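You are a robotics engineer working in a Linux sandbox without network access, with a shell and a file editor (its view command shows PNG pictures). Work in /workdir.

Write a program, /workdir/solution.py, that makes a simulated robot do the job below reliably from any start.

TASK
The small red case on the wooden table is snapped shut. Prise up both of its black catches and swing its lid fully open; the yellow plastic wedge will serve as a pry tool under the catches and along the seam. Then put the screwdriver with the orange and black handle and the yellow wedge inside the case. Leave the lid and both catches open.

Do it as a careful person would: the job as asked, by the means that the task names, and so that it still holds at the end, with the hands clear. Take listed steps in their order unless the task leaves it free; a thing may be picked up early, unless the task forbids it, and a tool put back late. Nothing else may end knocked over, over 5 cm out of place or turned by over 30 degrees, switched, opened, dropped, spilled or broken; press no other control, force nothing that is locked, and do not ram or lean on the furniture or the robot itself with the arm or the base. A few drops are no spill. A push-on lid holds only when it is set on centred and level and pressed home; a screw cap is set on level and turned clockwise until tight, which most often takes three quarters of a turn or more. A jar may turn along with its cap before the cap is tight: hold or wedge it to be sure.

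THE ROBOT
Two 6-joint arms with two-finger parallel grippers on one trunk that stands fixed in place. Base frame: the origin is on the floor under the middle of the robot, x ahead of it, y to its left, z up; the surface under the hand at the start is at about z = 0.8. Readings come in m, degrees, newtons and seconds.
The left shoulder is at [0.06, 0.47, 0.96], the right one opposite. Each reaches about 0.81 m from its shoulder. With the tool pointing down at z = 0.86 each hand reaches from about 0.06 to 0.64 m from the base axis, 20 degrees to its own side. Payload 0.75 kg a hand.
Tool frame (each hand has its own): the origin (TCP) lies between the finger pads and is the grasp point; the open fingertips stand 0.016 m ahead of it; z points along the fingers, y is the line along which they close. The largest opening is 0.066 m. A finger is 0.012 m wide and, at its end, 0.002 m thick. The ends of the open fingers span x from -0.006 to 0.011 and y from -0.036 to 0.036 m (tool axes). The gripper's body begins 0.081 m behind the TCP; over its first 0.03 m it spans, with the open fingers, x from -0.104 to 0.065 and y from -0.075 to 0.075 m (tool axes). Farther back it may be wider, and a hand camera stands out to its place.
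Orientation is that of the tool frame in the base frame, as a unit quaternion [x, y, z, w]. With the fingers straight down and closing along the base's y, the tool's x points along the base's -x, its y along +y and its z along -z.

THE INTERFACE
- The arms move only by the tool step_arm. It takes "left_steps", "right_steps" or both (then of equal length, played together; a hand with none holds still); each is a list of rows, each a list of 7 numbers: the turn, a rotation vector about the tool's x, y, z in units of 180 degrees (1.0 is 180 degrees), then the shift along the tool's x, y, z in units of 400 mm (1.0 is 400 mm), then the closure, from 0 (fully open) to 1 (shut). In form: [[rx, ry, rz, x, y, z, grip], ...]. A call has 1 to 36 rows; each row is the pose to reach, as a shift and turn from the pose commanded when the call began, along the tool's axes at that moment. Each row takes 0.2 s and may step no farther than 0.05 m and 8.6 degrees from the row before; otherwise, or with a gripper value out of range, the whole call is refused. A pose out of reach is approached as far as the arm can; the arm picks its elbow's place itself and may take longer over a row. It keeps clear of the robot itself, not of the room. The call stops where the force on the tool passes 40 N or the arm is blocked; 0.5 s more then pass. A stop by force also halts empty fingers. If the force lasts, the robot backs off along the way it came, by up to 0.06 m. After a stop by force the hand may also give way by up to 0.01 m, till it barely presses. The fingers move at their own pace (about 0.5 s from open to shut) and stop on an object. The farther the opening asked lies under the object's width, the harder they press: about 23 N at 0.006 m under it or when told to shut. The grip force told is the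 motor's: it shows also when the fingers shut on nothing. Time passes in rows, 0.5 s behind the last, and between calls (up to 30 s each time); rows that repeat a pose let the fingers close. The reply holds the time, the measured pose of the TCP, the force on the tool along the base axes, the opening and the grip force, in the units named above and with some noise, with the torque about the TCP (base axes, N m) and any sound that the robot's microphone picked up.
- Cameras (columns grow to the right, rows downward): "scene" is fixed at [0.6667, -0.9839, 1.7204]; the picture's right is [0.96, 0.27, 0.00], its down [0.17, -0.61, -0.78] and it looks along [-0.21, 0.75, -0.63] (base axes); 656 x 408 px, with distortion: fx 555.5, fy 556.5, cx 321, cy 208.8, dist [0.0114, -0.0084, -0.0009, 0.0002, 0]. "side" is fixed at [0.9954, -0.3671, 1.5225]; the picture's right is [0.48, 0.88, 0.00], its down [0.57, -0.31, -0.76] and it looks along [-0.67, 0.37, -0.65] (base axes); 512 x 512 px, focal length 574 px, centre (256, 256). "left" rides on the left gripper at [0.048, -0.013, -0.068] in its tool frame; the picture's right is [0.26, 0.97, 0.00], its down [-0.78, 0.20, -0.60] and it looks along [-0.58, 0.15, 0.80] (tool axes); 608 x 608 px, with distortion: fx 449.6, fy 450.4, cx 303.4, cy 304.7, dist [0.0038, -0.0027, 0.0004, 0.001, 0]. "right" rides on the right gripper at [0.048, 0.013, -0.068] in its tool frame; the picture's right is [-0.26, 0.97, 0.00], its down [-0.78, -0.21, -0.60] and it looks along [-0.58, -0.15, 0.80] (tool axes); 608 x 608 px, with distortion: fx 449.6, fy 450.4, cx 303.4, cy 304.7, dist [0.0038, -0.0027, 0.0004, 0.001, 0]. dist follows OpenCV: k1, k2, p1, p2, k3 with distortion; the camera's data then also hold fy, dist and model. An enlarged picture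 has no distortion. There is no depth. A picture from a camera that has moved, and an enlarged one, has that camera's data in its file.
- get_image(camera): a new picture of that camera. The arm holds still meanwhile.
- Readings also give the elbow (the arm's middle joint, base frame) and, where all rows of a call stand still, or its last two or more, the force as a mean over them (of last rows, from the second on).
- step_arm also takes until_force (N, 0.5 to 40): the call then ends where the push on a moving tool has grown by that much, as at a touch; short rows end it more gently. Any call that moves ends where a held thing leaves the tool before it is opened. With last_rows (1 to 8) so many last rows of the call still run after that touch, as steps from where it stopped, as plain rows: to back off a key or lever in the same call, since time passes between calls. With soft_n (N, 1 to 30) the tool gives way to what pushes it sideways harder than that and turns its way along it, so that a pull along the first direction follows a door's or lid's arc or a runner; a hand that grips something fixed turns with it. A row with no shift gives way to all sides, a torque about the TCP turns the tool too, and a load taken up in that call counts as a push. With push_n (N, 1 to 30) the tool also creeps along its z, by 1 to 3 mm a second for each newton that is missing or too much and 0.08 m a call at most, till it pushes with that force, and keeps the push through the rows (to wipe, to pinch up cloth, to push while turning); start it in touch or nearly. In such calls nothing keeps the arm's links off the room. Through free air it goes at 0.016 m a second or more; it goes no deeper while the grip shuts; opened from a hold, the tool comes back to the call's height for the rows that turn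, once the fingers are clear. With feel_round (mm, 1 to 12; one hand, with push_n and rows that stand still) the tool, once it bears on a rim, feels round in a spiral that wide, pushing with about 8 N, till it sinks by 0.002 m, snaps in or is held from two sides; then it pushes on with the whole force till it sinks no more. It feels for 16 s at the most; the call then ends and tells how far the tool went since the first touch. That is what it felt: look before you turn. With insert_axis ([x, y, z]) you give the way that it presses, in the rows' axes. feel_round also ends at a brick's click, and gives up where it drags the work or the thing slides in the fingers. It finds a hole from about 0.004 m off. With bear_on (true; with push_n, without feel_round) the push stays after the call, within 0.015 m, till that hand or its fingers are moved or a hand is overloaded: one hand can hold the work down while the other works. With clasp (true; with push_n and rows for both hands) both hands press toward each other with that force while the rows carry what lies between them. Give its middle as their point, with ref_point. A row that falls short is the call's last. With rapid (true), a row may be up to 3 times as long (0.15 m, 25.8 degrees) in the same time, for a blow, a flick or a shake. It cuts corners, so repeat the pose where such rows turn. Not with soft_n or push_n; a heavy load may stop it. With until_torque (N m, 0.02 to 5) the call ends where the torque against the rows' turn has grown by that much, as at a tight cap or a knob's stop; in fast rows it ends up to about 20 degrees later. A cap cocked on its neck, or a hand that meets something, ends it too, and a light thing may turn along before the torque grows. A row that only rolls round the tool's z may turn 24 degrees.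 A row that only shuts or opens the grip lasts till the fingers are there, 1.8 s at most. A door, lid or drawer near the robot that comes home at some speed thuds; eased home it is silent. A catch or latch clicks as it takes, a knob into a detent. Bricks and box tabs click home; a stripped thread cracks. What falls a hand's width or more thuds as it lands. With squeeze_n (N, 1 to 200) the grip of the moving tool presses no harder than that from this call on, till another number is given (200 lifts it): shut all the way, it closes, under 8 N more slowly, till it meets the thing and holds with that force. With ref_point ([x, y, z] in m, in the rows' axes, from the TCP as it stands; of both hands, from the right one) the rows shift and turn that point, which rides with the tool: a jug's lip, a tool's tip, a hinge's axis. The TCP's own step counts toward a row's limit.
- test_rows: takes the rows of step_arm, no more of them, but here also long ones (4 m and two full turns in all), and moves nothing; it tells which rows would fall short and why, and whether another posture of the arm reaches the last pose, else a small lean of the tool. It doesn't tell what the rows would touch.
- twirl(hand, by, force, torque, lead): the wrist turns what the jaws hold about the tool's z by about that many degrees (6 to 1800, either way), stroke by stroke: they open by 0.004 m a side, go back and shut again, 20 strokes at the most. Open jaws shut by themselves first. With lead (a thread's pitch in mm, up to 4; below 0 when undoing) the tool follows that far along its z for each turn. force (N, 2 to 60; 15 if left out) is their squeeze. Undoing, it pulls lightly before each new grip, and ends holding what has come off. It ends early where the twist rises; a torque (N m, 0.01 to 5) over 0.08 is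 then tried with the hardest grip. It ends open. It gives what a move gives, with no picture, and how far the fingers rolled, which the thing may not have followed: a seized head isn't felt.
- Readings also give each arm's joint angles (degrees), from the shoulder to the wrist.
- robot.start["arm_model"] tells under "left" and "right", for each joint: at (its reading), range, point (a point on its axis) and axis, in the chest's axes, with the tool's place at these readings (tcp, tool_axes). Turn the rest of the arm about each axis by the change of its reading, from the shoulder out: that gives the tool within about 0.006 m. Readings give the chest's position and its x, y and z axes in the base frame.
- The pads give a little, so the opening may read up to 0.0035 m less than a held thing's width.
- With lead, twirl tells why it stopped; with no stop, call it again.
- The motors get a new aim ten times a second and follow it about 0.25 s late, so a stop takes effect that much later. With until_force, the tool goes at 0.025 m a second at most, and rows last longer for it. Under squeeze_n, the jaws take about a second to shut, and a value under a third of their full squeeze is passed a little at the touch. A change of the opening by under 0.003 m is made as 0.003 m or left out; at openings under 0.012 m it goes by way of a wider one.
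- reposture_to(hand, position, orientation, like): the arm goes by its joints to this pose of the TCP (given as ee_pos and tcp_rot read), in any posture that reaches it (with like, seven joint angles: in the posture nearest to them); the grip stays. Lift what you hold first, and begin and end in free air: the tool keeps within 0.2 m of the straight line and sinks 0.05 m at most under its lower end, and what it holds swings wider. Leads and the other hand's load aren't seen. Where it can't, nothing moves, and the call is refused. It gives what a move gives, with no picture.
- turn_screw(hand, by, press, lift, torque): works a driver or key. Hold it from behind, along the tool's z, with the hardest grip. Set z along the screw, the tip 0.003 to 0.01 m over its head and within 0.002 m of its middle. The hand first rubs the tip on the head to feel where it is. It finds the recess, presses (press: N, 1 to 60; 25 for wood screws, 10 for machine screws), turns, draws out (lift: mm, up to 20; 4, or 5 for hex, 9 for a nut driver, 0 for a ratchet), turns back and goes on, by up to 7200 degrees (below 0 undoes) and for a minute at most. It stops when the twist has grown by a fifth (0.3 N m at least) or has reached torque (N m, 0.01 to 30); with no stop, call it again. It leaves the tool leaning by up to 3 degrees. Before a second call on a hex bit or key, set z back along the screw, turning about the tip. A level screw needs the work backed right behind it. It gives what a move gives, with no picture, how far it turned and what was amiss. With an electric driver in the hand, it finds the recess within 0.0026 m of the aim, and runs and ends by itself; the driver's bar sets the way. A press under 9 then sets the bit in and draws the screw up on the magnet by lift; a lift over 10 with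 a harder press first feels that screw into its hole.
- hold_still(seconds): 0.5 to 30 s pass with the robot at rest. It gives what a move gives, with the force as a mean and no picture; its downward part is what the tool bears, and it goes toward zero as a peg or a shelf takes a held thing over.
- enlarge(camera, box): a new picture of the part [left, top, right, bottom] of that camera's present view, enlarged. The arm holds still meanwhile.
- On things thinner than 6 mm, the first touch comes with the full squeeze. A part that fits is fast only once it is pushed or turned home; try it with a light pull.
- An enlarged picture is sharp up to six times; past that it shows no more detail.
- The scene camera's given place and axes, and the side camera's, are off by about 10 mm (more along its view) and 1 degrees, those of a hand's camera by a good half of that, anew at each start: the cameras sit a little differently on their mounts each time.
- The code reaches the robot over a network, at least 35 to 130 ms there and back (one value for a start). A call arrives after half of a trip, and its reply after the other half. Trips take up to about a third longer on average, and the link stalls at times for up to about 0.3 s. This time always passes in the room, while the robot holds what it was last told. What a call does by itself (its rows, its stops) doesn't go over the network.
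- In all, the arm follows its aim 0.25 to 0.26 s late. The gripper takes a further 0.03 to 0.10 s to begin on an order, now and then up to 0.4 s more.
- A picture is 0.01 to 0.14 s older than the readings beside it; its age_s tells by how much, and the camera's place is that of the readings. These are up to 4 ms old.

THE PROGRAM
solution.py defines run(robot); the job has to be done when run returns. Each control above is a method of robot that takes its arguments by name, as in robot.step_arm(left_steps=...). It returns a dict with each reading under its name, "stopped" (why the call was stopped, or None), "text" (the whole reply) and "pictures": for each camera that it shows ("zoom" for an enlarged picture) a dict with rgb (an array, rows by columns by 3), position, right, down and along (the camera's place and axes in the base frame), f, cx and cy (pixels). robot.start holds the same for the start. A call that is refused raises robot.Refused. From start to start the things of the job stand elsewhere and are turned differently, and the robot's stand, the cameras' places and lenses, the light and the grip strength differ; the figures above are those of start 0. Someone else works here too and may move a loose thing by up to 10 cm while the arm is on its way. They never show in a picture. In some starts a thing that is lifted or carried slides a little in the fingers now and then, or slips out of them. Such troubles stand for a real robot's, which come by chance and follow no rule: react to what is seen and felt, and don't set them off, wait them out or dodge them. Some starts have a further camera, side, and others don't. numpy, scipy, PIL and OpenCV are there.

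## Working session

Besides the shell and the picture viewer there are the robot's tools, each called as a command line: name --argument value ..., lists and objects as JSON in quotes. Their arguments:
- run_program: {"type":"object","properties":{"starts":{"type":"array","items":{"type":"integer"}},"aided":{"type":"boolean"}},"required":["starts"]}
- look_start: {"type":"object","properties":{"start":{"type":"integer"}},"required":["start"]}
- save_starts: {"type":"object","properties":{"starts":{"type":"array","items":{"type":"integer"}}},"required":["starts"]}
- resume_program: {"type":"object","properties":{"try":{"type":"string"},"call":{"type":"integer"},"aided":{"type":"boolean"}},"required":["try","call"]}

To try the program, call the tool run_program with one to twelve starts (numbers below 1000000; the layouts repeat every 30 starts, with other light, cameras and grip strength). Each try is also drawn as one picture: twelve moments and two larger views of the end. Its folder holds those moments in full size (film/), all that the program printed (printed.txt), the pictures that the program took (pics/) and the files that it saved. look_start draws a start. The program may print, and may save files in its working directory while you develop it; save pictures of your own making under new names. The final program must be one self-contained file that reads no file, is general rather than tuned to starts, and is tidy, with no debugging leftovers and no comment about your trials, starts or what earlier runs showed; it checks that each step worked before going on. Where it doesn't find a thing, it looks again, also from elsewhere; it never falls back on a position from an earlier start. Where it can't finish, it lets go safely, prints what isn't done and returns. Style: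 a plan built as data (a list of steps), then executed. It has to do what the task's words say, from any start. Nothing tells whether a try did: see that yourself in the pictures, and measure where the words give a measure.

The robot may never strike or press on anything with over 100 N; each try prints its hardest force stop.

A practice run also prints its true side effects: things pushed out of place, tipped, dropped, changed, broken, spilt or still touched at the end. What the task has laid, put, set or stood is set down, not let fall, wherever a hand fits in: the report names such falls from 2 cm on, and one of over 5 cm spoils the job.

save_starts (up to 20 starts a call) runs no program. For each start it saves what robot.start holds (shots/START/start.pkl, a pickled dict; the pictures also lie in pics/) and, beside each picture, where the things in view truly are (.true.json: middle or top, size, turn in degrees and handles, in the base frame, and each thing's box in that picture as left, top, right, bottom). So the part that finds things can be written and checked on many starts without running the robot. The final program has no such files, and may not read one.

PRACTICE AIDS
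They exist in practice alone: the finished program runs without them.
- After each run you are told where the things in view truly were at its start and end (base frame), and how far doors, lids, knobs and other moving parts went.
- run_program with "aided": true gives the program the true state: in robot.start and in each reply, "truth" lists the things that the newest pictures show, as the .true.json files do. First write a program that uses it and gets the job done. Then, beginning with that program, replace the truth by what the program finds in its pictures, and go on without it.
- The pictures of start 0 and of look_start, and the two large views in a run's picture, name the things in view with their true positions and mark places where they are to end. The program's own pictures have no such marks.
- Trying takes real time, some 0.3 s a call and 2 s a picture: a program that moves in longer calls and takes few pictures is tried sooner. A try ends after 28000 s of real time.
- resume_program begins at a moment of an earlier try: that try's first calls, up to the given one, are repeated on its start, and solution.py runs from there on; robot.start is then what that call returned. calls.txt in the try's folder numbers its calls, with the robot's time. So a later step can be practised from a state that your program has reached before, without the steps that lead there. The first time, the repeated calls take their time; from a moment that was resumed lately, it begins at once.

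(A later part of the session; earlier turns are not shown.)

run_program --starts '[120,122,123,124,125,126,128,129,131,133,136,139]' --aided true

```text
start 120: the program ran to its end; ended at 434 s after 214 calls; force stops 0; side effects: bits case was pushed out of place; tile wedge was let fall 4 cm into its place; picture: runs/027_start120/film.png
truly, at the start (base frame, m): bit case left catch middle [0.413, 0.058, 0.852], turned to -0.0 degrees (shut 0.0, open 80.0); bit case right catch middle [0.413, -0.097, 0.852], turned to -0.0 degrees (shut 0.0, open 80.0); bit case lid middle [0.513, -0.02, 0.856], turned to -0.0 degrees (shut 0.0, open 105.0); cross screwdriver middle [0.535, 0.223, 0.815], turned 175.0 degrees; tile wedge middle [0.48, -0.31, 0.807], turned -7.0 degrees; bit case middle [0.513, -0.02, 0.821], turned -90.0 degrees
truly, at the end (base frame, m): bit case left catch middle [0.557, -0.052, 0.828], turned to 80.0 degrees (shut 0.0, open 80.0); bit case right catch middle [0.655, -0.172, 0.828], turned to 80.0 degrees (shut 0.0, open 80.0); bit case lid middle [0.707, -0.031, 0.856], turned to -0.0 degrees (shut 0.0, open 105.0); cross screwdriver middle [0.535, 0.223, 0.815], turned 175.0 degrees; bit case inside top [0.707, -0.03, 0.805], turned -51.0 degrees; tile wedge middle [0.478, -0.314, 0.808], turned 5.0 degrees; cotton rag middle [0.588, -0.439, 0.801], its own corners [[0.477, -0.312, 0.801], [0.461, -0.55, 0.801], [0.698, -0.564, 0.801], [0.713, -0.33, 0.801]], 100% lying open; hammer middle [0.373, -0.47, 0.816], turned -90.0 degrees; bit case middle [0.707, -0.03, 0.821], turned -51.0 degrees
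truly, parts that move: bit case left catch turns from 0 (shut) to 80 (open) degrees: -0 at the start, -0 to 80 on the way, 80 at the end; bit case right catch turns from 0 (shut) to 80 (open) degrees: -0 at the start, -0 to 80 on the way, 80 at the end; bit case lid turns from 0 (shut) to 105 (open) degrees: -0 at the start, -0 to 45 on the way, -0 at the end
!! 131: Could not swing the lid open: test drop
!! 155: Could not swing the lid open: the case's lid or catch is not to be seen
!! 157: Could not swing the lid open: the case's lid or catch is not to be seen
!! 179: Could not swing the lid open: the case's lid or catch is not to be seen
!! 181: Could not swing the lid open: the case's lid or catch is not to be seen
!! 183: Could not swing the lid open: the case's lid or catch is not to be seen
!! 205: Could not swing the lid open: the case's lid or catch is not to be seen
!! 207: Could not swing the lid open: the case's lid or catch is not to be seen
!! 209: Could not swing the lid open: the case's lid or catch is not to be seen
GAVE UP at swing the lid open

start 122: the program ran to its end; ended at 214 s after 93 calls; force stops 9, the hardest at 40 N; side effects: none; picture: runs/027_start122/film.png
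truly, at the start (base frame, m): bit case left catch middle [0.42, 0.124, 0.852], turned to -0.0 degrees (shut 0.0, open 80.0); bit case right catch middle [0.42, -0.031, 0.852], turned to -0.0 degrees (shut 0.0, open 80.0); bit case lid middle [0.52, 0.046, 0.856], turned to -0.0 degrees (shut 0.0, open 105.0); cross screwdriver middle [0.363, 0.267, 0.815], turned 173.0 degrees; tile wedge middle [0.576, -0.19, 0.807], turned 63.0 degrees; bit case middle [0.52, 0.046, 0.821], turned -90.0 degrees
truly, at the end (base frame, m): bit case left catch middle [0.42, 0.124, 0.852], turned to -0.0 degrees (shut 0.0, open 80.0); bit case right catch middle [0.42, -0.031, 0.852], turned to -0.0 degrees (shut 0.0, open 80.0); bit case lid middle [0.52, 0.046, 0.856], turned to -0.0 degrees (shut 0.0, open 105.0); cross screwdriver middle [0.363, 0.267, 0.815], turned 173.0 degrees; tile wedge middle [0.576, -0.19, 0.807], turned 63.0 degrees; hammer middle [0.38, -0.404, 0.816], turned -90.0 degrees; tape measure middle [0.38, -0.73, 0.833], turned -90.0 degrees; cotton rag middle [0.64, -0.449, 0.801], its own corners [[0.523, -0.334, 0.801], [0.521, -0.567, 0.801], [0.759, -0.565, 0.801], [0.757, -0.331, 0.801]], 99% lying open
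truly, parts that move: bit case left catch turns from 0 (shut) to 80 (open) degrees: -0 at the start, -0 to -0 on the way, -0 at the end; bit case right catch turns from 0 (shut) to 80 (open) degrees: -0 at the start, -0 to -0 on the way, -0 at the end; bit case lid turns from 0 (shut) to 105 (open) degrees: -0 at the start, -0 to -0 on the way, -0 at the end
!! 42: Could not take the wedge: stopped in row 3 (right hand): the force on the tool passed its 
!! 48: Could not take the wedge: stopped in row 3 (right hand): the force on the tool passed its 
!! 54: Could not take the wedge: stopped in row 3 (right hand): the force on the tool passed its 
!! 60: Could not take the wedge: stopped in row 3 (right hand): the force on the tool passed its 
!! 66: Could not take the wedge: stopped in row 3 (right hand): the force on the tool passed its 
!! 72: Could not take the wedge: stopped in row 5 (right hand): the force on the tool passed its 
!! 78: Could not take the wedge: stopped in row 5 (right hand): the force on the tool passed its 
!! 84: Could not take the wedge: stopped in row 6 (right hand): the force on the tool passed its 
!! 90: Could not take the wedge: stopped in row 4 (right hand): the force on the tool passed its 
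GAVE UP at take the wedge

start 123: the program ran to its end; ended at 575 s after 252 calls; force stops 0; side effects: none; picture: runs/027_start123/film.png
truly, at the start (base frame, m): bit case left catch middle [0.37, 0.018, 0.852], turned to -0.0 degrees (shut 0.0, open 80.0); bit case right catch middle [0.37, -0.137, 0.852], turned to -0.0 degrees (shut 0.0, open 80.0); bit case lid middle [0.47, -0.06, 0.856], turned to -0.0 degrees (shut 0.0, open 105.0); cross screwdriver middle [0.336, 0.206, 0.815], turned 59.0 degrees; tile wedge middle [0.442, -0.394, 0.807], turned 83.0 degrees; bit case middle [0.47, -0.06, 0.821], turned -90.0 degrees
truly, at the end (base frame, m): bit case left catch middle [0.343, 0.017, 0.828], turned to 80.0 degrees (shut 0.0, open 80.0); bit case right catch middle [0.345, -0.138, 0.828], turned to 80.0 degrees (shut 0.0, open 80.0); bit case lid middle [0.61, -0.058, 0.935], turned to 105.0 degrees (shut 0.0, open 105.0); cross screwdriver middle [0.542, -0.057, 0.82], turned -84.0 degrees; bit case inside top [0.474, -0.059, 0.805], turned -89.0 degrees; tile wedge middle [0.49, -0.138, 0.806], turned -150.0 degrees; hammer middle [0.33, -0.51, 0.816], turned -90.0 degrees; cotton rag middle [0.59, -0.449, 0.801], its own corners [[0.473, -0.334, 0.801], [0.471, -0.567, 0.801], [0.709, -0.565, 0.801], [0.707, -0.331, 0.801]], 99% lying open; tape measure middle [0.33, -0.73, 0.833], turned -90.0 degrees
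truly, parts that move: bit case left catch turns from 0 (shut) to 80 (open) degrees: -0 at the start, -0 to 80 on the way, 80 at the end; bit case right catch turns from 0 (shut) to 80 (open) degrees: -0 at the start, -0 to 80 on the way, 80 at the end; bit case lid turns from 0 (shut) to 105 (open) degrees: -0 at the start, -0 to 105 on the way, 105 at the end
!! 108: Could not prise up the left catch: test drop
!! 149: Could not put the screwdriver inside: the case has moved
!! 189: Could not put the wedge inside: the case was not seen where it had been
!! 196: Could not put the wedge inside: the case has moved
!! 207: Could not put the wedge inside: test drop
!! 232: Could not put the wedge inside: the case was not seen where it had been

start 124: the program ran to its end; ended at 489 s after 200 calls; force stops 0; side effects: none; picture: runs/027_start124/film.png
truly, at the start (base frame, m): bit case left catch middle [0.37, -0.034, 0.852], turned to -0.0 degrees (shut 0.0, open 80.0); bit case right catch middle [0.37, -0.189, 0.852], turned to -0.0 degrees (shut 0.0, open 80.0); bit case lid middle [0.47, -0.112, 0.856], turned to -0.0 degrees (shut 0.0, open 105.0); cross screwdriver middle [0.283, 0.128, 0.815], turned -68.0 degrees; tile wedge middle [0.438, -0.432, 0.807], turned 96.0 degrees; bit case middle [0.47, -0.112, 0.821], turned -90.0 degrees
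truly, at the end (base frame, m): bit case left catch middle [0.342, -0.035, 0.828], turned to 80.0 degrees (shut 0.0, open 80.0); bit case right catch middle [0.343, -0.19, 0.828], turned to 80.0 degrees (shut 0.0, open 80.0); bit case lid middle [0.608, -0.111, 0.935], turned to 105.0 degrees (shut 0.0, open 105.0); cross screwdriver middle [0.533, -0.105, 0.82], turned -83.0 degrees; bit case inside top [0.472, -0.112, 0.805], turned -90.0 degrees; tile wedge middle [0.491, -0.185, 0.812], turned 50.0 degrees; hammer middle [0.33, -0.562, 0.816], turned -90.0 degrees; cotton rag middle [0.583, -0.499, 0.801], its own corners [[0.466, -0.383, 0.801], [0.464, -0.616, 0.801], [0.701, -0.617, 0.801], [0.7, -0.381, 0.801]], 100% lying open; tape measure middle [0.33, -0.78, 0.833], turned -90.0 degrees; driver bit middle [0.429, -0.165, 0.808], turned 164.0 degrees; driver bit middle [0.471, -0.143, 0.808], turned -130.0 degrees
truly, parts that move: bit case left catch turns from 0 (shut) to 80 (open) degrees: -0 at the start, -0 to 80 on the way, 80 at the end; bit case right catch turns from 0 (shut) to 80 (open) degrees: -0 at the start, -0 to 80 on the way, 80 at the end; bit case lid turns from 0 (shut) to 105 (open) degrees: -0 at the start, -0 to 105 on the way, 105 at the end
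!! 134: Could not swing the lid open: test drop

start 125: the program ran to its end; ended at 378 s after 176 calls; force stops 2, the hardest at 40 N; side effects: wedge was dropped, not set down; tile wedge was let fall 8 cm into its place; picture: runs/027_start125/film.png
truly, at the start (base frame, m): bit case left catch middle [0.37, 0.12, 0.852], turned to -0.0 degrees (shut 0.0, open 80.0); bit case right catch middle [0.37, -0.035, 0.852], turned to -0.0 degrees (shut 0.0, open 80.0); bit case lid middle [0.47, 0.042, 0.856], turned to -0.0 degrees (shut 0.0, open 105.0); cross screwdriver middle [0.509, 0.251, 0.815], turned 15.0 degrees; tile wedge middle [0.447, -0.154, 0.807], turned -125.0 degrees; bit case middle [0.47, 0.042, 0.821], turned -90.0 degrees
truly, at the end (base frame, m): bit case left catch middle [0.371, 0.12, 0.852], turned to -0.0 degrees (shut 0.0, open 80.0); bit case right catch middle [0.341, -0.035, 0.828], turned to 80.0 degrees (shut 0.0, open 80.0); bit case lid middle [0.47, 0.043, 0.856], turned to -0.0 degrees (shut 0.0, open 105.0); cross screwdriver middle [0.509, 0.251, 0.815], turned 15.0 degrees; tile wedge middle [0.553, 0.031, 0.873], turned 117.0 degrees; hammer middle [0.33, -0.408, 0.816], turned -90.0 degrees; tape measure middle [0.33, -0.73, 0.833], turned -90.0 degrees; cotton rag middle [0.59, -0.449, 0.801], its own corners [[0.473, -0.334, 0.801], [0.471, -0.567, 0.801], [0.709, -0.565, 0.801], [0.707, -0.331, 0.801]], 99% lying open
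truly, parts that move: bit case left catch turns from 0 (shut) to 80 (open) degrees: -0 at the start, -0 to -0 on the way, -0 at the end; bit case right catch turns from 0 (shut) to 80 (open) degrees: -0 at the start, -0 to 80 on the way, 80 at the end; bit case lid turns from 0 (shut) to 105 (open) degrees: -0 at the start, -0 to -0 on the way, -0 at the end
!! 94: Could not prise up the left catch: test drop
!! 106: Could not prise up the left catch: the wedge cannot be taken where it lies
!! 112: Could not prise up the left catch: stopped in row 3 (right hand): the force on the tool pa
!! 123: Could not prise up the left catch: the wedge cannot be taken where it lies
!! 129: Could not prise up the left catch: stopped in row 3 (right hand): the force on the tool pa
!! 140: Could not prise up the left catch: the wedge cannot be taken where it lies
!! 151: Could not prise up the left catch: the wedge cannot be taken where it lies
!! 162: Could not prise up the left catch: the wedge cannot be taken where it lies
!! 173: Could not prise up the left catch: the wedge cannot be taken where it lies
GAVE UP at prise up the left catch

start 126: the program ran to its end; ended at 476 s after 214 calls; force stops 0; side effects: bits case was pushed out of place; wedge was dropped, not set down; tile wedge was let fall 6 cm into its place; picture: runs/027_start126/film.png
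truly, at the start (base frame, m): bit case left catch middle [0.37, 0.086, 0.852], turned to -0.0 degrees (shut 0.0, open 80.0); bit case right catch middle [0.37, -0.069, 0.852], turned to -0.0 degrees (shut 0.0, open 80.0); bit case lid middle [0.47, 0.008, 0.856], turned to -0.0 degrees (shut 0.0, open 105.0); cross screwdriver middle [0.327, 0.207, 0.815], turned -16.0 degrees; tile wedge middle [0.327, -0.179, 0.807], turned 116.0 degrees; bit case middle [0.47, 0.008, 0.821], turned -90.0 degrees
truly, at the end (base frame, m): bit case left catch middle [0.49, 0.0, 0.828], turned to 80.0 degrees (shut 0.0, open 80.0); bit case right catch middle [0.576, -0.129, 0.828], turned to 80.0 degrees (shut 0.0, open 80.0); bit case lid middle [0.641, 0.007, 0.856], turned to -0.0 degrees (shut 0.0, open 105.0); cross screwdriver middle [0.327, 0.207, 0.815], turned -16.0 degrees; bit case inside top [0.641, 0.008, 0.805], turned -56.0 degrees; tile wedge middle [0.321, -0.173, 0.801], turned -78.0 degrees; bit case middle [0.641, 0.008, 0.821], turned -56.0 degrees; hammer middle [0.33, -0.442, 0.816], turned -90.0 degrees; cotton rag middle [0.59, -0.499, 0.801], its own corners [[0.474, -0.384, 0.801], [0.471, -0.617, 0.801], [0.709, -0.615, 0.801], [0.708, -0.381, 0.801]], 99% lying open
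truly, parts that move: bit case left catch turns from 0 (shut) to 80 (open) degrees: -0 at the start, -0 to 80 on the way, 80 at the end; bit case right catch turns from 0 (shut) to 80 (open) degrees: -0 at the start, -0 to 80 on the way, 80 at the end; bit case lid turns from 0 (shut) to 105 (open) degrees: -0 at the start, -0 to 39.8 on the way, -0 at the end
!! 91: Could not prise up the left catch: test drop
!! 154: Could not swing the lid open: the case's lid or catch is not to be seen
!! 156: Could not swing the lid open: the case's lid or catch is not to be seen
!! 158: Could not swing the lid open: the case's lid or catch is not to be seen
!! 163: Could not swing the lid open: the case's lid or catch is not to be seen
!! 181: Could not swing the lid open: the case's lid or catch is not to be seen
!! 183: Could not swing the lid open: the case's lid or catch is not to be seen
!! 205: Could not swing the lid open: the case's lid or catch is not to be seen
!! 207: Could not swing the lid open: the case's lid or catch is not to be seen
!! 209: Could not swing the lid open: the case's lid or catch is not to be seen
GAVE UP at swing the lid open

start 128: the program ran to its end; ended at 700 s after 292 calls; force stops 0; side effects: none; picture: runs/027_start128/film.png
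truly, at the start (base frame, m): bit case left catch middle [0.37, 0.086, 0.852], turned to -0.0 degrees (shut 0.0, open 80.0); bit case right catch middle [0.37, -0.069, 0.852], turned to -0.0 degrees (shut 0.0, open 80.0); bit case lid middle [0.47, 0.008, 0.856], turned to -0.0 degrees (shut 0.0, open 105.0); cross screwdriver middle [0.544, 0.256, 0.815], turned -13.0 degrees; tile wedge middle [0.436, -0.245, 0.807], turned 44.0 degrees; bit case middle [0.47, 0.008, 0.821], turned -90.0 degrees
truly, at the end (base frame, m): bit case left catch middle [0.37, 0.087, 0.852], turned to -0.0 degrees (shut 0.0, open 80.0); bit case right catch middle [0.34, -0.068, 0.828], turned to 80.0 degrees (shut 0.0, open 80.0); bit case lid middle [0.47, 0.009, 0.856], turned to -0.0 degrees (shut 0.0, open 105.0); cross screwdriver middle [0.544, 0.256, 0.815], turned -13.0 degrees; tile wedge middle [0.353, -0.069, 0.861], turned -2.0 degrees; hammer middle [0.33, -0.442, 0.816], turned -90.0 degrees; tape measure middle [0.33, -0.73, 0.833], turned -90.0 degrees; cotton rag middle [0.59, -0.449, 0.801], its own corners [[0.473, -0.334, 0.801], [0.471, -0.567, 0.801], [0.709, -0.565, 0.801], [0.707, -0.331, 0.801]], 99% lying open
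truly, parts that move: bit case left catch turns from 0 (shut) to 80 (open) degrees: -0 at the start, -0 to -0 on the way, -0 at the end; bit case right catch turns from 0 (shut) to 80 (open) degrees: -0 at the start, -0 to 80 on the way, 80 at the end; bit case lid turns from 0 (shut) to 105 (open) degrees: -0 at the start, -0 to -0 on the way, -0 at the end
!! 54: Could not prise up the right catch: test drop
!! 99: Could not prise up the right catch: test drop
!! 133: Could not prise up the right catch: the fingers did not close on the wedge
!! 148: Could not prise up the right catch: the wedge is not where it was
!! 186: Could not prise up the right catch: the wedge is not to be found
!! 221: Could not prise up the right catch: the wedge is not to be found
!! 246: Could not prise up the right catch: the wedge cannot be taken where it lies
!! 264: Could not prise up the right catch: the wedge is not where it was
!! 289: Could not prise up the right catch: the wedge is not where it was
GAVE UP at prise up the right catch

start 129: the program ran to its end; ended at 1298 s after 457 calls; force stops 0; side effects: cross screwdriver was let fall 4 cm into its place; picture: runs/027_start129/film.png
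truly, at the start (base frame, m): bit case left catch middle [0.357, 0.058, 0.852], turned to -0.0 degrees (shut 0.0, open 80.0); bit case right catch middle [0.357, -0.097, 0.852], turned to -0.0 degrees (shut 0.0, open 80.0); bit case lid middle [0.457, -0.02, 0.856], turned to -0.0 degrees (shut 0.0, open 105.0); cross screwdriver middle [0.327, 0.238, 0.815], turned 134.0 degrees; tile wedge middle [0.522, -0.283, 0.807], turned -177.0 degrees; bit case middle [0.457, -0.02, 0.821], turned -90.0 degrees
truly, at the end (base frame, m): bit case left catch middle [0.329, 0.057, 0.828], turned to 80.0 degrees (shut 0.0, open 80.0); bit case right catch middle [0.329, -0.098, 0.828], turned to 80.0 degrees (shut 0.0, open 80.0); bit case lid middle [0.595, -0.019, 0.935], turned to 105.0 degrees (shut 0.0, open 105.0); cross screwdriver middle [0.415, 0.075, 0.848], turned -95.0 degrees; bit case inside top [0.459, -0.02, 0.805], turned -90.0 degrees; tile wedge middle [0.504, -0.284, 0.807], turned 4.0 degrees; hammer middle [0.317, -0.47, 0.816], turned -90.0 degrees; tape measure middle [0.38, -0.73, 0.833], turned -90.0 degrees; cotton rag middle [0.64, -0.449, 0.801], its own corners [[0.523, -0.334, 0.801], [0.521, -0.567, 0.801], [0.759, -0.565, 0.801], [0.757, -0.331, 0.801]], 99% lying open
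truly, parts that move: bit case left catch turns from 0 (shut) to 80 (open) degrees: -0 at the start, -0 to 80 on the way, 80 at the end; bit case right catch turns from 0 (shut) to 80 (open) degrees: -0 at the start, -0 to 80 on the way, 80 at the end; bit case lid turns from 0 (shut) to 105 (open) degrees: -0 at the start, -0 to 105 on the way, 105 at the end
!! 147: Could not put the screwdriver inside: test drop
!! 183: Could not put the screwdriver inside: the screwdriver is not to be found
!! 219: Could not put the screwdriver inside: the screwdriver is not to be found
!! 265: Could not put the screwdriver inside: the screwdriver is not to be found
!! 304: Could not put the screwdriver inside: the screwdriver is not to be found
!! 341: Could not put the screwdriver inside: the screwdriver is not to be found
!! 378: Could not put the screwdriver inside: the screwdriver is not to be found
!! 417: Could not put the screwdriver inside: the screwdriver is not to be found
!! 454: Could not put the screwdriver inside: the screwdriver is not to be found
GAVE UP at put the screwdriver inside

start 131: the program ran to its end; ended at 385 s after 170 calls; force stops 0; side effects: none; picture: runs/027_start131/film.png
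truly, at the start (base frame, m): bit case left catch middle [0.42, 0.105, 0.852], turned to -0.0 degrees (shut 0.0, open 80.0); bit case right catch middle [0.42, -0.05, 0.852], turned to -0.0 degrees (shut 0.0, open 80.0); bit case lid middle [0.52, 0.027, 0.856], turned to -0.0 degrees (shut 0.0, open 105.0); cross screwdriver middle [0.47, 0.276, 0.815], turned 170.0 degrees; tile wedge middle [0.313, -0.158, 0.807], turned 125.0 degrees; bit case middle [0.52, 0.027, 0.821], turned -90.0 degrees
truly, at the end (base frame, m): bit case left catch middle [0.391, 0.099, 0.828], turned to 80.0 degrees (shut 0.0, open 80.0); bit case right catch middle [0.397, -0.056, 0.828], turned to 80.0 degrees (shut 0.0, open 80.0); bit case lid middle [0.66, 0.031, 0.935], turned to 105.0 degrees (shut 0.0, open 105.0); cross screwdriver middle [0.578, 0.041, 0.82], turned -70.0 degrees; bit case inside top [0.524, 0.026, 0.805], turned -88.0 degrees; tile wedge middle [0.526, -0.045, 0.812], turned -114.0 degrees; hammer middle [0.38, -0.423, 0.816], turned -90.0 degrees; tape measure middle [0.38, -0.73, 0.833], turned -90.0 degrees; cotton rag middle [0.64, -0.449, 0.801], its own corners [[0.523, -0.334, 0.801], [0.521, -0.567, 0.801], [0.759, -0.565, 0.801], [0.757, -0.331, 0.801]], 99% lying open
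truly, parts that move: bit case left catch turns from 0 (shut) to 80 (open) degrees: -0 at the start, -0 to 80 on the way, 80 at the end; bit case right catch turns from 0 (shut) to 80 (open) degrees: -0 at the start, -0 to 80 on the way, 80 at the end; bit case lid turns from 0 (shut) to 105 (open) degrees: -0 at the start, -0 to 105 on the way, 105 at the end

start 133: the program ran to its end; ended at 665 s after 331 calls; force stops 0; side effects: cabinet screwdriver was dropped, not set down; wedge was dropped, not set down; cross screwdriver was let fall 11 cm into its place; tile wedge was let fall 10 cm into its place; picture: runs/027_start133/film.png
truly, at the start (base frame, m): bit case left catch middle [0.411, 0.058, 0.852], turned to -0.0 degrees (shut 0.0, open 80.0); bit case right catch middle [0.411, -0.097, 0.852], turned to -0.0 degrees (shut 0.0, open 80.0); bit case lid middle [0.511, -0.02, 0.856], turned to -0.0 degrees (shut 0.0, open 105.0); cross screwdriver middle [0.436, 0.237, 0.815], turned -142.0 degrees; tile wedge middle [0.555, -0.199, 0.807], turned -9.0 degrees; bit case middle [0.511, -0.02, 0.821], turned -90.0 degrees
truly, at the end (base frame, m): bit case left catch middle [0.384, 0.055, 0.828], turned to 80.0 degrees (shut 0.0, open 80.0); bit case right catch middle [0.387, -0.1, 0.828], turned to 80.0 degrees (shut 0.0, open 80.0); bit case lid middle [0.651, -0.018, 0.935], turned to 105.0 degrees (shut 0.0, open 105.0); cross screwdriver middle [0.435, 0.122, 0.808], turned -162.0 degrees; bit case inside top [0.516, -0.02, 0.805], turned -89.0 degrees; tile wedge middle [0.551, -0.202, 0.801], turned 6.0 degrees; hammer middle [0.371, -0.47, 0.816], turned -90.0 degrees; cotton rag middle [0.59, -0.449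, 0.801], its own corners [[0.474, -0.334, 0.801], [0.471, -0.567, 0.801], [0.709, -0.565, 0.801], [0.708, -0.331, 0.801]], 99% lying open
truly, parts that move: bit case left catch turns from 0 (shut) to 80 (open) degrees: -0 at the start, -0 to 80 on the way, 80 at the end; bit case right catch turns from 0 (shut) to 80 (open) degrees: -0 at the start, -0 to 80 on the way, 80 at the end; bit case lid turns from 0 (shut) to 105 (open) degrees: -0 at the start, -0 to 105 on the way, 105 at the end
!! 89: Could not prise up the left catch: test drop
!! 172: Could not put the screwdriver inside: test drop
!! 195: Could not put the screwdriver inside: test drop
!! 218: Could not put the screwdriver inside: test drop
!! 243: Could not put the screwdriver inside: the screwdriver is not inside
!! 260: Could not put the screwdriver inside: the screwdriver is not inside
!! 277: Could not put the screwdriver inside: the screwdriver is not inside
!! 294: Could not put the screwdriver inside: the screwdriver is not inside
!! 311: Could not put the screwdriver inside: the screwdriver is not inside
!! 328: Could not put the screwdriver inside: the screwdriver is not inside
GAVE UP at put the screwdriver inside

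start 136: the program ran to its end; ended at 589 s after 266 calls; force stops 0; side effects: cross screwdriver was let fall 4 cm into its place; picture: runs/027_start136/film.png
truly, at the start (base frame, m): bit case left catch middle [0.421, 0.058, 0.852], turned to -0.0 degrees (shut 0.0, open 80.0); bit case right catch middle [0.421, -0.097, 0.852], turned to -0.0 degrees (shut 0.0, open 80.0); bit case lid middle [0.521, -0.02, 0.856], turned to -0.0 degrees (shut 0.0, open 105.0); cross screwdriver middle [0.605, 0.217, 0.815], turned 162.0 degrees; tile wedge middle [0.524, -0.202, 0.807], turned 162.0 degrees; bit case middle [0.521, -0.02, 0.821], turned -90.0 degrees
truly, at the end (base frame, m): bit case left catch middle [0.394, 0.054, 0.828], turned to 80.0 degrees (shut 0.0, open 80.0); bit case right catch middle [0.397, -0.101, 0.828], turned to 80.0 degrees (shut 0.0, open 80.0); bit case lid middle [0.661, -0.018, 0.935], turned to 105.0 degrees (shut 0.0, open 105.0); cross screwdriver middle [0.605, -0.015, 0.818], turned -81.0 degrees; bit case inside top [0.525, -0.021, 0.805], turned -89.0 degrees; tile wedge middle [0.533, -0.104, 0.812], turned -156.0 degrees; hammer middle [0.381, -0.47, 0.816], turned -90.0 degrees; tape measure middle [0.33, -0.73, 0.833], turned -90.0 degrees; cotton rag middle [0.584, -0.447, 0.801], its own corners [[0.47, -0.33, 0.801], [0.463, -0.563, 0.801], [0.7, -0.565, 0.801], [0.704, -0.332, 0.801]], 99% lying open
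truly, parts that move: bit case left catch turns from 0 (shut) to 80 (open) degrees: -0 at the start, -0 to 80 on the way, 80 at the end; bit case right catch turns from 0 (shut) to 80 (open) degrees: -0 at the start, -0 to 80 on the way, 80 at the end; bit case lid turns from 0 (shut) to 105 (open) degrees: -0 at the start, -0 to 105 on the way, 105 at the end
!! 125: Could not swing the lid open: test drop
!! 173: Could not put the screwdriver inside: test drop
!! 226: Could not put the screwdriver inside: test drop

start 139: the program ran to its end; ended at 738 s after 331 calls; force stops 0; side effects: none; picture: runs/027_start139/film.png
truly, at the start (base frame, m): bit case left catch middle [0.322, 0.008, 0.852], turned to -0.0 degrees (shut 0.0, open 80.0); bit case right catch middle [0.322, -0.147, 0.852], turned to -0.0 degrees (shut 0.0, open 80.0); bit case lid middle [0.422, -0.07, 0.856], turned to -0.0 degrees (shut 0.0, open 105.0); cross screwdriver middle [0.416, 0.209, 0.815], turned -166.0 degrees; tile wedge middle [0.254, -0.194, 0.807], turned -163.0 degrees; bit case middle [0.422, -0.07, 0.821], turned -90.0 degrees
truly, at the end (base frame, m): bit case left catch middle [0.294, 0.004, 0.828], turned to 79.7 degrees (shut 0.0, open 80.0); bit case right catch middle [0.296, -0.151, 0.828], turned to 80.0 degrees (shut 0.0, open 80.0); bit case lid middle [0.561, -0.068, 0.935], turned to 105.0 degrees (shut 0.0, open 105.0); cross screwdriver middle [0.484, -0.063, 0.817], turned -84.0 degrees; bit case inside top [0.425, -0.071, 0.805], turned -89.0 degrees; tile wedge middle [0.448, -0.149, 0.806], turned -148.0 degrees; hammer middle [0.282, -0.52, 0.816], turned -90.0 degrees; cotton rag middle [0.59, -0.499, 0.801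], its own corners [[0.473, -0.384, 0.801], [0.471, -0.617, 0.801], [0.709, -0.615, 0.801], [0.707, -0.381, 0.801]], 99% lying open; tape measure middle [0.33, -0.78, 0.833], turned -90.0 degrees; driver bit middle [0.382, -0.124, 0.808], turned 164.0 degrees
truly, parts that move: bit case left catch turns from 0 (shut) to 80 (open) degrees: -0 at the start, -0 to 79.7 on the way, 79.7 at the end; bit case right catch turns from 0 (shut) to 80 (open) degrees: -0 at the start, -0 to 80 on the way, 80 at the end; bit case lid turns from 0 (shut) to 105 (open) degrees: -0 at the start, -0 to 105 on the way, 105 at the end
!! 83: Could not prise up the right catch: test drop
!! 127: Could not prise up the left catch: the right hand fell short
!! 141: Could not swing the lid open: test drop
!! 183: Could not put the screwdriver inside: the screwdriver is not where it was
!! 209: Could not put the screwdriver inside: test drop
!! 251: Could not put the screwdriver inside: the screwdriver is not inside
!! 298: Could not put the wedge inside: the wedge is not in the fingers
```

```bash
cd /workdir; for s in 120 126; do echo "#### $s"; awk '/== step 7/{p=1} p' runs/027_start$s/out.txt | grep -v "fit#.*fit right\|search" | head -52 | cut -c1-215 | tail -n $([ $s = 120 ] && echo 28 || echo 52) | head -30; done
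```

```text
#### 120
  [142] t328 r n8 to [ 0.633 -0.361  0.967] err [-0.8  1.3  3.2] dq [ 0.2 -0.3  0.  -0.1  0.1 -0. ] F [-8. -1. -1.] op40.0 L80.0 R80.0 lid0 case[0.707, -0.03] -51.0 
  [144] t331 r n2 to [ 0.604 -0.308  0.906] err [ 0.2 -0.2  1.5] dq [ 0.  -0.  -0.3 -0.1  0.2  0.2] F [4. 1. 5.] op37.1 L80.0 R80.0 lid0 case[0.707, -0.03] -51.0 
  [145] t333 r n4 to [ 0.604 -0.308  0.861] err [-1.   0.   1.6] dq [ 0.1 -0.4  0.5 -0.1 -0.1 -0. ] F [6. 1. 6.] op37.1 L80.0 R80.0 lid0 case[0.707, -0.03] -51.0 
  [147] t334 r n3 to [ 0.602 -0.308  0.832] err [-2.  -0.8  1.8] dq [-0.  -0.8  1.1  0.  -0.4 -0. ] F [6. 1. 6.] op37.1 L80.0 R80.0 lid0 case[0.707, -0.03] -51.0 
  [149] t336 r n4 to [ 0.602 -0.308  0.816] err [0.7 1.1 0.5] dq [ 0.   0.3 -0.8  0.2  0.5 -0. ] F [-23.  -7.   2.] op37.1 L80.0 R80.0 lid0 case[0.707, -0.03] -51.0 
  [151] t340 r n4 to [ 0.602 -0.308  0.846] err [-0.5  1.4 -3.3] dq [ 0.1  0.9 -1.   0.   0.8  0.2] F [-2. -0. -8.] op20.8 L80.0 R80.0 lid0 case[0.707, -0.03] -51.0 
    fit#73 check_hold right@152 found 104 share 1.00 x [-0.002  0.001  0.001  0.734  0.094]
  [153] t342 r n4 to [ 0.602 -0.308  0.906] err [ 1.4 -0.5 -1.6] dq [-0.1  0.9 -1.5  0.1  0.9  0.1] F [ 9.  3. -5.] op20.8 L80.0 R80.0 lid0 case[0.707, -0.03] -51.0 
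  [154] t345 r n9 to [ 0.507 -0.443  0.9  ] err [ 0.5  1.6 -0.4] dq [ 0.2  0.1 -0.1 -0.1  0.   0. ] F [19.  2. -1.] op20.8 L80.0 R80.0 lid0 case[0.707, -0.03] -51.0 
    fit#74 sight_case scene@155 found 22 share 0.05 x [-0.013  0.01   0.012  0.012  0.015 -0.005]
    fit#75 sight_case scene@155 found 36 share 0.08 x [ 0.046  0.142  0.082 -0.019 -0.002 -0.007]
!! call 155: Could not swing the lid open: the case's lid or catch is not to be seen ['attempt:1439', 'open_lid:1364', 'look_at_lid:1357', 'read_angle:816']
    fit#76 sight_case scene@157 found 17 share 0.04 x [-0.01   0.011  0.026  0.013  0.011 -0.   ]
    fit#77 sight_case scene@157 found 35 share 0.08 x [ 0.042  0.136  0.078 -0.014 -0.003 -0.005]
!! call 157: Could not swing the lid open: the case's lid or catch is not to be seen ['attempt:1439', 'open_lid:1364', 'look_at_lid:1357', 'read_angle:816']
  [159] t351 r n5 to [ 0.481 -0.313  0.886] err [-0.1 -1.2 -1.8] dq [-0.2  0.1  0.2  0.  -0.2  0.2] F [2. 0. 6.] op20.8 L80.0 R80.0 lid0 case[0.707, -0.03] -51.0 
  [160] t353 r n5 to [ 0.481 -0.313  0.831] err [0.5 0.8 2.1] dq [ 0.1 -0.2 -0.2 -0.   0.3  0. ] F [4. 1. 6.] op20.8 L80.0 R80.0 lid0 case[0.707, -0.03] -51.0 
  [161] t355 r n4 to [ 0.481 -0.313  0.814] err [0.2 0.8 3. ] dq [ 0.1 -0.4  0.1  0.   0.  -0.2] F [ 4.  2. 10.] op20.8 L80.0 R80.0 lid0 case[0.707, -0.03] -51.0 
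  [163] t358 r n4 to [ 0.481 -0.313  0.841] err [-0.6  0.3  0.1] dq [ 0.   0.  -0.   0.   0.2  0.3] F [ 0. -1. -8.] op33.8 L80.0 R80.0 lid0 case[0.707, -0.03] -51.0 
  [164] t360 r n4 to [ 0.48  -0.313  0.901] err [-0.3 -0.8 -0.2] dq [ 0.   0.1 -0.2 -0.2  0.4  0.2] F [-1. -1. -9.] op33.8 L80.0 R80.0 lid0 case[0.707, -0.03] -51.0 
  [165] t363 r n9 to [ 0.36 -0.47  1.09] err [-0.5  0.4  1.4] dq [-0.  -0.2 -0.1  0.2  0.1 -0.6] F [12.  1.  4.] op33.8 L80.0 R80.0 lid0 case[0.707, -0.03] -51.0 
  [166] t367 r n9 to [ 0.534 -0.345  0.968] err [ 0.7 -0.9 -1.6] dq [-0.2  0.2  0.1  0.2 -0.2  0. ] F [-17.  -4.  -3.] op33.8 L80.0 R80.0 lid0 case[0.707, -0.03] -51.0 
  [168] t369 r n3 to [ 0.482 -0.311  0.906] err [ 0.3 -0.9 -0.5] dq [-0.  -0.1  0.3 -0.2 -0.4  0.1] F [14.  5. -2.] op37.8 L80.0 R80.0 lid0 case[0.707, -0.03] -51.0 
  [169] t371 r n4 to [ 0.482 -0.311  0.861] err [ 0.3 -0.6  2.1] dq [-0.  -0.1 -0.3 -0.1  0.5 -0.2] F [3. 0. 6.] op37.8 L80.0 R80.0 lid0 case[0.707, -0.03] -51.0 
  [171] t373 r n3 to [ 0.482 -0.311  0.832] err [-0.4  0.1  0.1] dq [ 0.  -0.1  0.2 -0.  -0.2 -0.3] F [3. 1. 5.] op37.8 L80.0 R80.0 lid0 case[0.707, -0.03] -51.0 
  [173] t375 r n4 to [ 0.482 -0.311  0.816] err [-0.7 -0.5  1.1] dq [ 0.  -0.3  0.3 -0.2 -0.   0.2] F [-0. -0.  6.] op37.8 L80.0 R80.0 lid0 case[0.707, -0.03] -51.0 
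  [175] t378 r n4 to [ 0.482 -0.311  0.846] err [-0.9 -0.3 -1.1] dq [ 0.1  0.   0.2 -0.3 -0.1  0.4] F [-2. -1. -8.] op21.1 L80.0 R80.0 lid0 case[0.707, -0.03] -51.0 
    fit#86 check_hold right@176 found 111 share 1.00 x [-0.     0.001  0.     1.001 -1.955]
#### 126
== step 7 swing the lid open at call 138, t 321 real 729s
  [139] t325 l n11 to [0.36 0.47 1.09] err [-0.1 -0.5  1.9] dq [ 0.1 -0.1 -0.3 -0.1  0.3 -0.2] F [ 1. -1. -8.] op66.1 L80.0 R80.0 lid0 case[0.47, 0.009] -90.0 
    fit#59 sight_case scene@140 found 303 share 0.92 x [ 0.001 -0.     0.001  0.001  0.     0.   ]
    learn innov [ 0.5 -0.6  0.4] [ 0.  -0.   0.1] chi 0 case [ 0.47   0.008 -0.038]
    angle lid 0.0 L80.0 R80.0 lid0 case[0.47, 0.009] -90.0 | 95 94 87 74 65 62 43 38 37 25 11 2 1 1 0 0 0 0 0 0 1 16 18 16 0 0 0 0 0 0 0 0 0
  [141] t329 l n12 to [0.359 0.142 1.005] err [ 0.3  1.  -1.8] dq [-0.1  0.1  0.1 -0.1  0.   0.3] F [-9. 11. -3.] op66.1 L80.0 R80.0 lid0 case[0.47, 0.009] -90.0 
    fit#61 sight_case left@142 found 238 share 0.83 x [-0.     0.004  0.001 -0.001 -0.    -0.001]
    learn innov [ 0.1 -0.1 -0.9] [-0.   0.2  0.1] chi 2 case [ 0.47   0.008 -0.023]
  [143] t333 l n12 to [0.36 0.47 1.09] err [-0.  -0.1 -0.1] dq [-0.1 -0.2  0.2  0.1 -0.2 -0.4] F [13. -1.  5.] op66.1 L80.0 R80.0 lid0 case[0.47, 0.009] -90.0 
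  [144] t340 r n27 to [ 0.296 -0.006  0.902] err [ 0.6 -0.  -0.7] dq [-0.1  0.2 -0.3  0.2  0.2 -0.4] F [2. 3. 6.] op20.5 L80.0 R80.0 lid0 case[0.47, 0.009] -90.0 
    fit#62 check_hold right@145 found 61 share 0.79 x [ 0.     0.001 -0.008  4.382  0.371]
    fit#63 sight_case scene@146 found 300 share 0.91 x [-0.001 -0.    -0.001  0.    -0.002 -0.   ]
    learn innov [ 0.  -0.2 -0.5] [-0.1 -0.  -0.1] chi 0 case [ 0.47   0.008 -0.023]
  [147] t342 r n3 to [ 0.294 -0.007  0.854] err [ 0.7 -0.3  0.8] dq [-0.2 -0.1  0.   0.3 -0.  -0.5] F [1. 4. 6.] op20.5 L80.0 R80.0 lid0 case[0.47, 0.009] -90.0 
  [148] t344 r n2 to [ 0.308 -0.007  0.854] err [ 0.1  0.4 -0. ] dq [ 0.   0.2 -0.3 -0.1  0.3  0.3] F [ -7. -18.   0.] op20.5 L80.0 R80.0 lid0 case[0.47, 0.009] -90.0 
  [149] t346 r n4 to [ 0.324 -0.007  0.854] err [-4.2  0.2  0.4] dq [ 0.4 -0.2  0.2  0.3  0.3  0.2] F [-10. -17.   2.] op20.5 L80.0 R80.0 lid0 case[0.47, 0.009] -90.0 
  [151] t356 r n44 to [ 0.589 -0.084  1.02 ] err [-1.5 -0.2  1.4] dq [ 0.1 -0.4  0.5 -0.5 -0.2  0.5] F [-14. -12.  -0.] op20.9 L80.0 R80.0 lid0 case[0.641, 0.008] -56.0 {'heard': 'thud'}
  [152] t359 r n5 to [ 0.508 -0.114  1.031] err [-0.9 -1.6  1.5] dq [-0.  -0.4  0.5 -0.8 -0.1  0.7] F [14. 12. -2.] op20.5 L80.0 R80.0 lid0 case[0.641, 0.008] -56.0 
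  [153] t364 r n10 to [ 0.47  -0.412  0.9  ] err [-1.7  1.  -2.4] dq [ 0.1  0.2  0.3  0.2 -0.   0.1] F [-1.  0.  3.] op20.1 L80.0 R80.0 lid0 case[0.641, 0.008] -56.0 
    fit#64 sight_case scene@154 found 14 share 0.03 x [-0.006  0.004 -0.01   0.005  0.005  0.002]
    fit#65 sight_case scene@154 found 53 share 0.13 x [ 0.02   0.138  0.147  0.016 -0.     0.001]
!! call 154: Could not swing the lid open: the case's lid or catch is not to be seen ['attempt:1439', 'open_lid:1382', 'look_at_lid:1357', 'read_angle:816']
    fit#66 sight_case scene@156 found 16 share 0.04 x [-0.007  0.007 -0.018  0.004  0.007  0.001]
    fit#67 sight_case scene@156 found 50 share 0.12 x [ 0.021  0.137  0.151  0.016  0.    -0.   ]
!! call 156: Could not swing the lid open: the case's lid or catch is not to be seen ['attempt:1439', 'open_lid:1364', 'look_at_lid:1357', 'read_angle:816']
    fit#68 sight_case scene@158 found 15 share 0.04 x [-0.006  0.004 -0.011  0.005  0.005  0.002]
    fit#69 sight_case scene@158 found 55 share 0.14 x [ 0.021  0.139  0.148  0.015 -0.     0.001]
!! call 158: Could not swing the lid open: the case's lid or catch is not to be seen ['attempt:1439', 'open_lid:1364', 'look_at_lid:1357', 'read_angle:816']
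  [160] t372 r n11 to [ 0.323 -0.17   0.894] err [-0.9 -1.7  0.6] dq [-0.1 -0.4  0.5  0.1 -0.2 -0.3] F [11. 12. -3.] op19.8 L80.0 R80.0 lid0 case[0.641, 0.008] -56.0 
  [162] t378 r n11 to [ 0.47  -0.412  0.9  ] err [ 0.7 -1.   2.2] dq [-0.4 -0.3 -0.   0.6 -0.1 -0.4] F [-2.  0. -8.] op0.0 L80.0 R80.0 lid0 case[0.641, 0.008] -56.0 
```

```bash
cd /workdir && awk '/== step 4/{p=1} p' runs/027_start122/out.txt | head -14 | cut -c1-260; grep -A22 -e "--- 42 " runs/027_start122/texts.txt | cut -c1-260
```

```text
== step 4 take the wedge at call 38, t 89 real 183s
    search ['scene'] 1 0.86 [  0.561  -0.215 240.   ]
  [40] t94 r n15 to [ 0.581 -0.167  0.964] err [-1.  -1.4 -1.1] dq [-0.  -0.6  1.3 -0.1 -0.6 -0. ] F [-28. -16.  -7.] op66.0 L0 R0 lid0 case[0.52, 0.046] -90.0 
    search ['right'] 1 0.86 [  0.561  -0.218 240.   ]
    fit#21 fit right@41 found 79 share 0.68 x [-0.001 -0.005  3.84 ]
    fit#22 fit right@41 found 79 share 0.68 x [-0.001 -0.002  3.844]
    fit#23 fit right@41 found 62 share 0.60 x [ 0.    -0.002  2.238]
    fit#24 fit right@41 found 29 share 0.26 x [-0.003 -0.004 -8.253]
    fit#25 fit right@41 found 28 share 0.25 x [-0.003 -0.001 -8.39 ]
    fit#26 fit right@41 found 44 share 0.40 x [-0.004  0.007  8.011]
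!! call 42: Could not take the wedge: stopped in row 3 (right hand): the force on the tool passed its limit at 40 N (the readings are from after the stop); the commanded pose is now the measured one ['attempt:1439', 'have_wedge:1211', 'have:1197', 'set_aside:1
  [45] t103 r n15 to [ 0.36 -0.47  1.09] err [-2.3  1.7  4.6] dq [-0.1 -0.6 -0.3  0.7  0.5  0.4] F [15.  0.  7.] op66.0 L0 R0 lid0 case[0.52, 0.046] -90.0 
  [46] t108 r n16 to [ 0.573 -0.152  0.962] err [ 1.3 -1.7  1.3] dq [-0.2  0.2 -0.6 -0.1  0.4  0.3] F [-24. -15.  -5.] op66.0 L0 R0 lid0 case[0.52, 0.046] -90.0 
    search ['right'] 1 0.88 [  0.561  -0.218 240.   ]
--- 42 step_arm {'right_steps': ([-0.0573, 0.0686, 0.4947, -0.1588, -0.3379, -0.2862, 0.0], 36)}
time: 96.7
left_ee_pos: [0.3609, 0.4687, 1.0907]
left_tcp_rot: [0.968, 0.252, 0.008, -0.005]
left_wrist_force: [4.8, 0.6, 4.7]
left_moment: [-0.09, 0.32, -0.01]
left_opening: 0.066
left_gripper_force: 0.0
left_joint angles: [0.7, -11.4, 0.0, 96.7, -0.8, 93.9, -150.1]
left_elbow: [0.0591, 0.47, 1.266]
right_ee_pos: [0.5703, -0.1745, 0.963]
right_tcp_rot: [0.796, 0.599, 0.091, 0.026]
right_wrist_force: [-17.1, -9.9, -2.4]
right_moment: [-0.24, 0.21, 0.01]
right_opening: 0.066
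right_gripper_force: 0.0
right_joint angles: [30.7, 44.9, 0.0, 39.6, -1.8, 84.8, 136.7]
right_elbow: [0.278, -0.3399, 1.13]
right joints allow a turn about the tool's z of: [30.0, -310.0]
stops so far: 1, the hardest at 40 N
stopped in row 3 (right hand): the force on the tool passed its limit at 40 N (the readings are from after the stop); the commanded pose is now the measured one
--- 43 step_arm {'left_steps': ([-0.0, -0.0, 0.0, 0.0, -0.0, 0.0, 0.0], 2)}
time: 97.8
```

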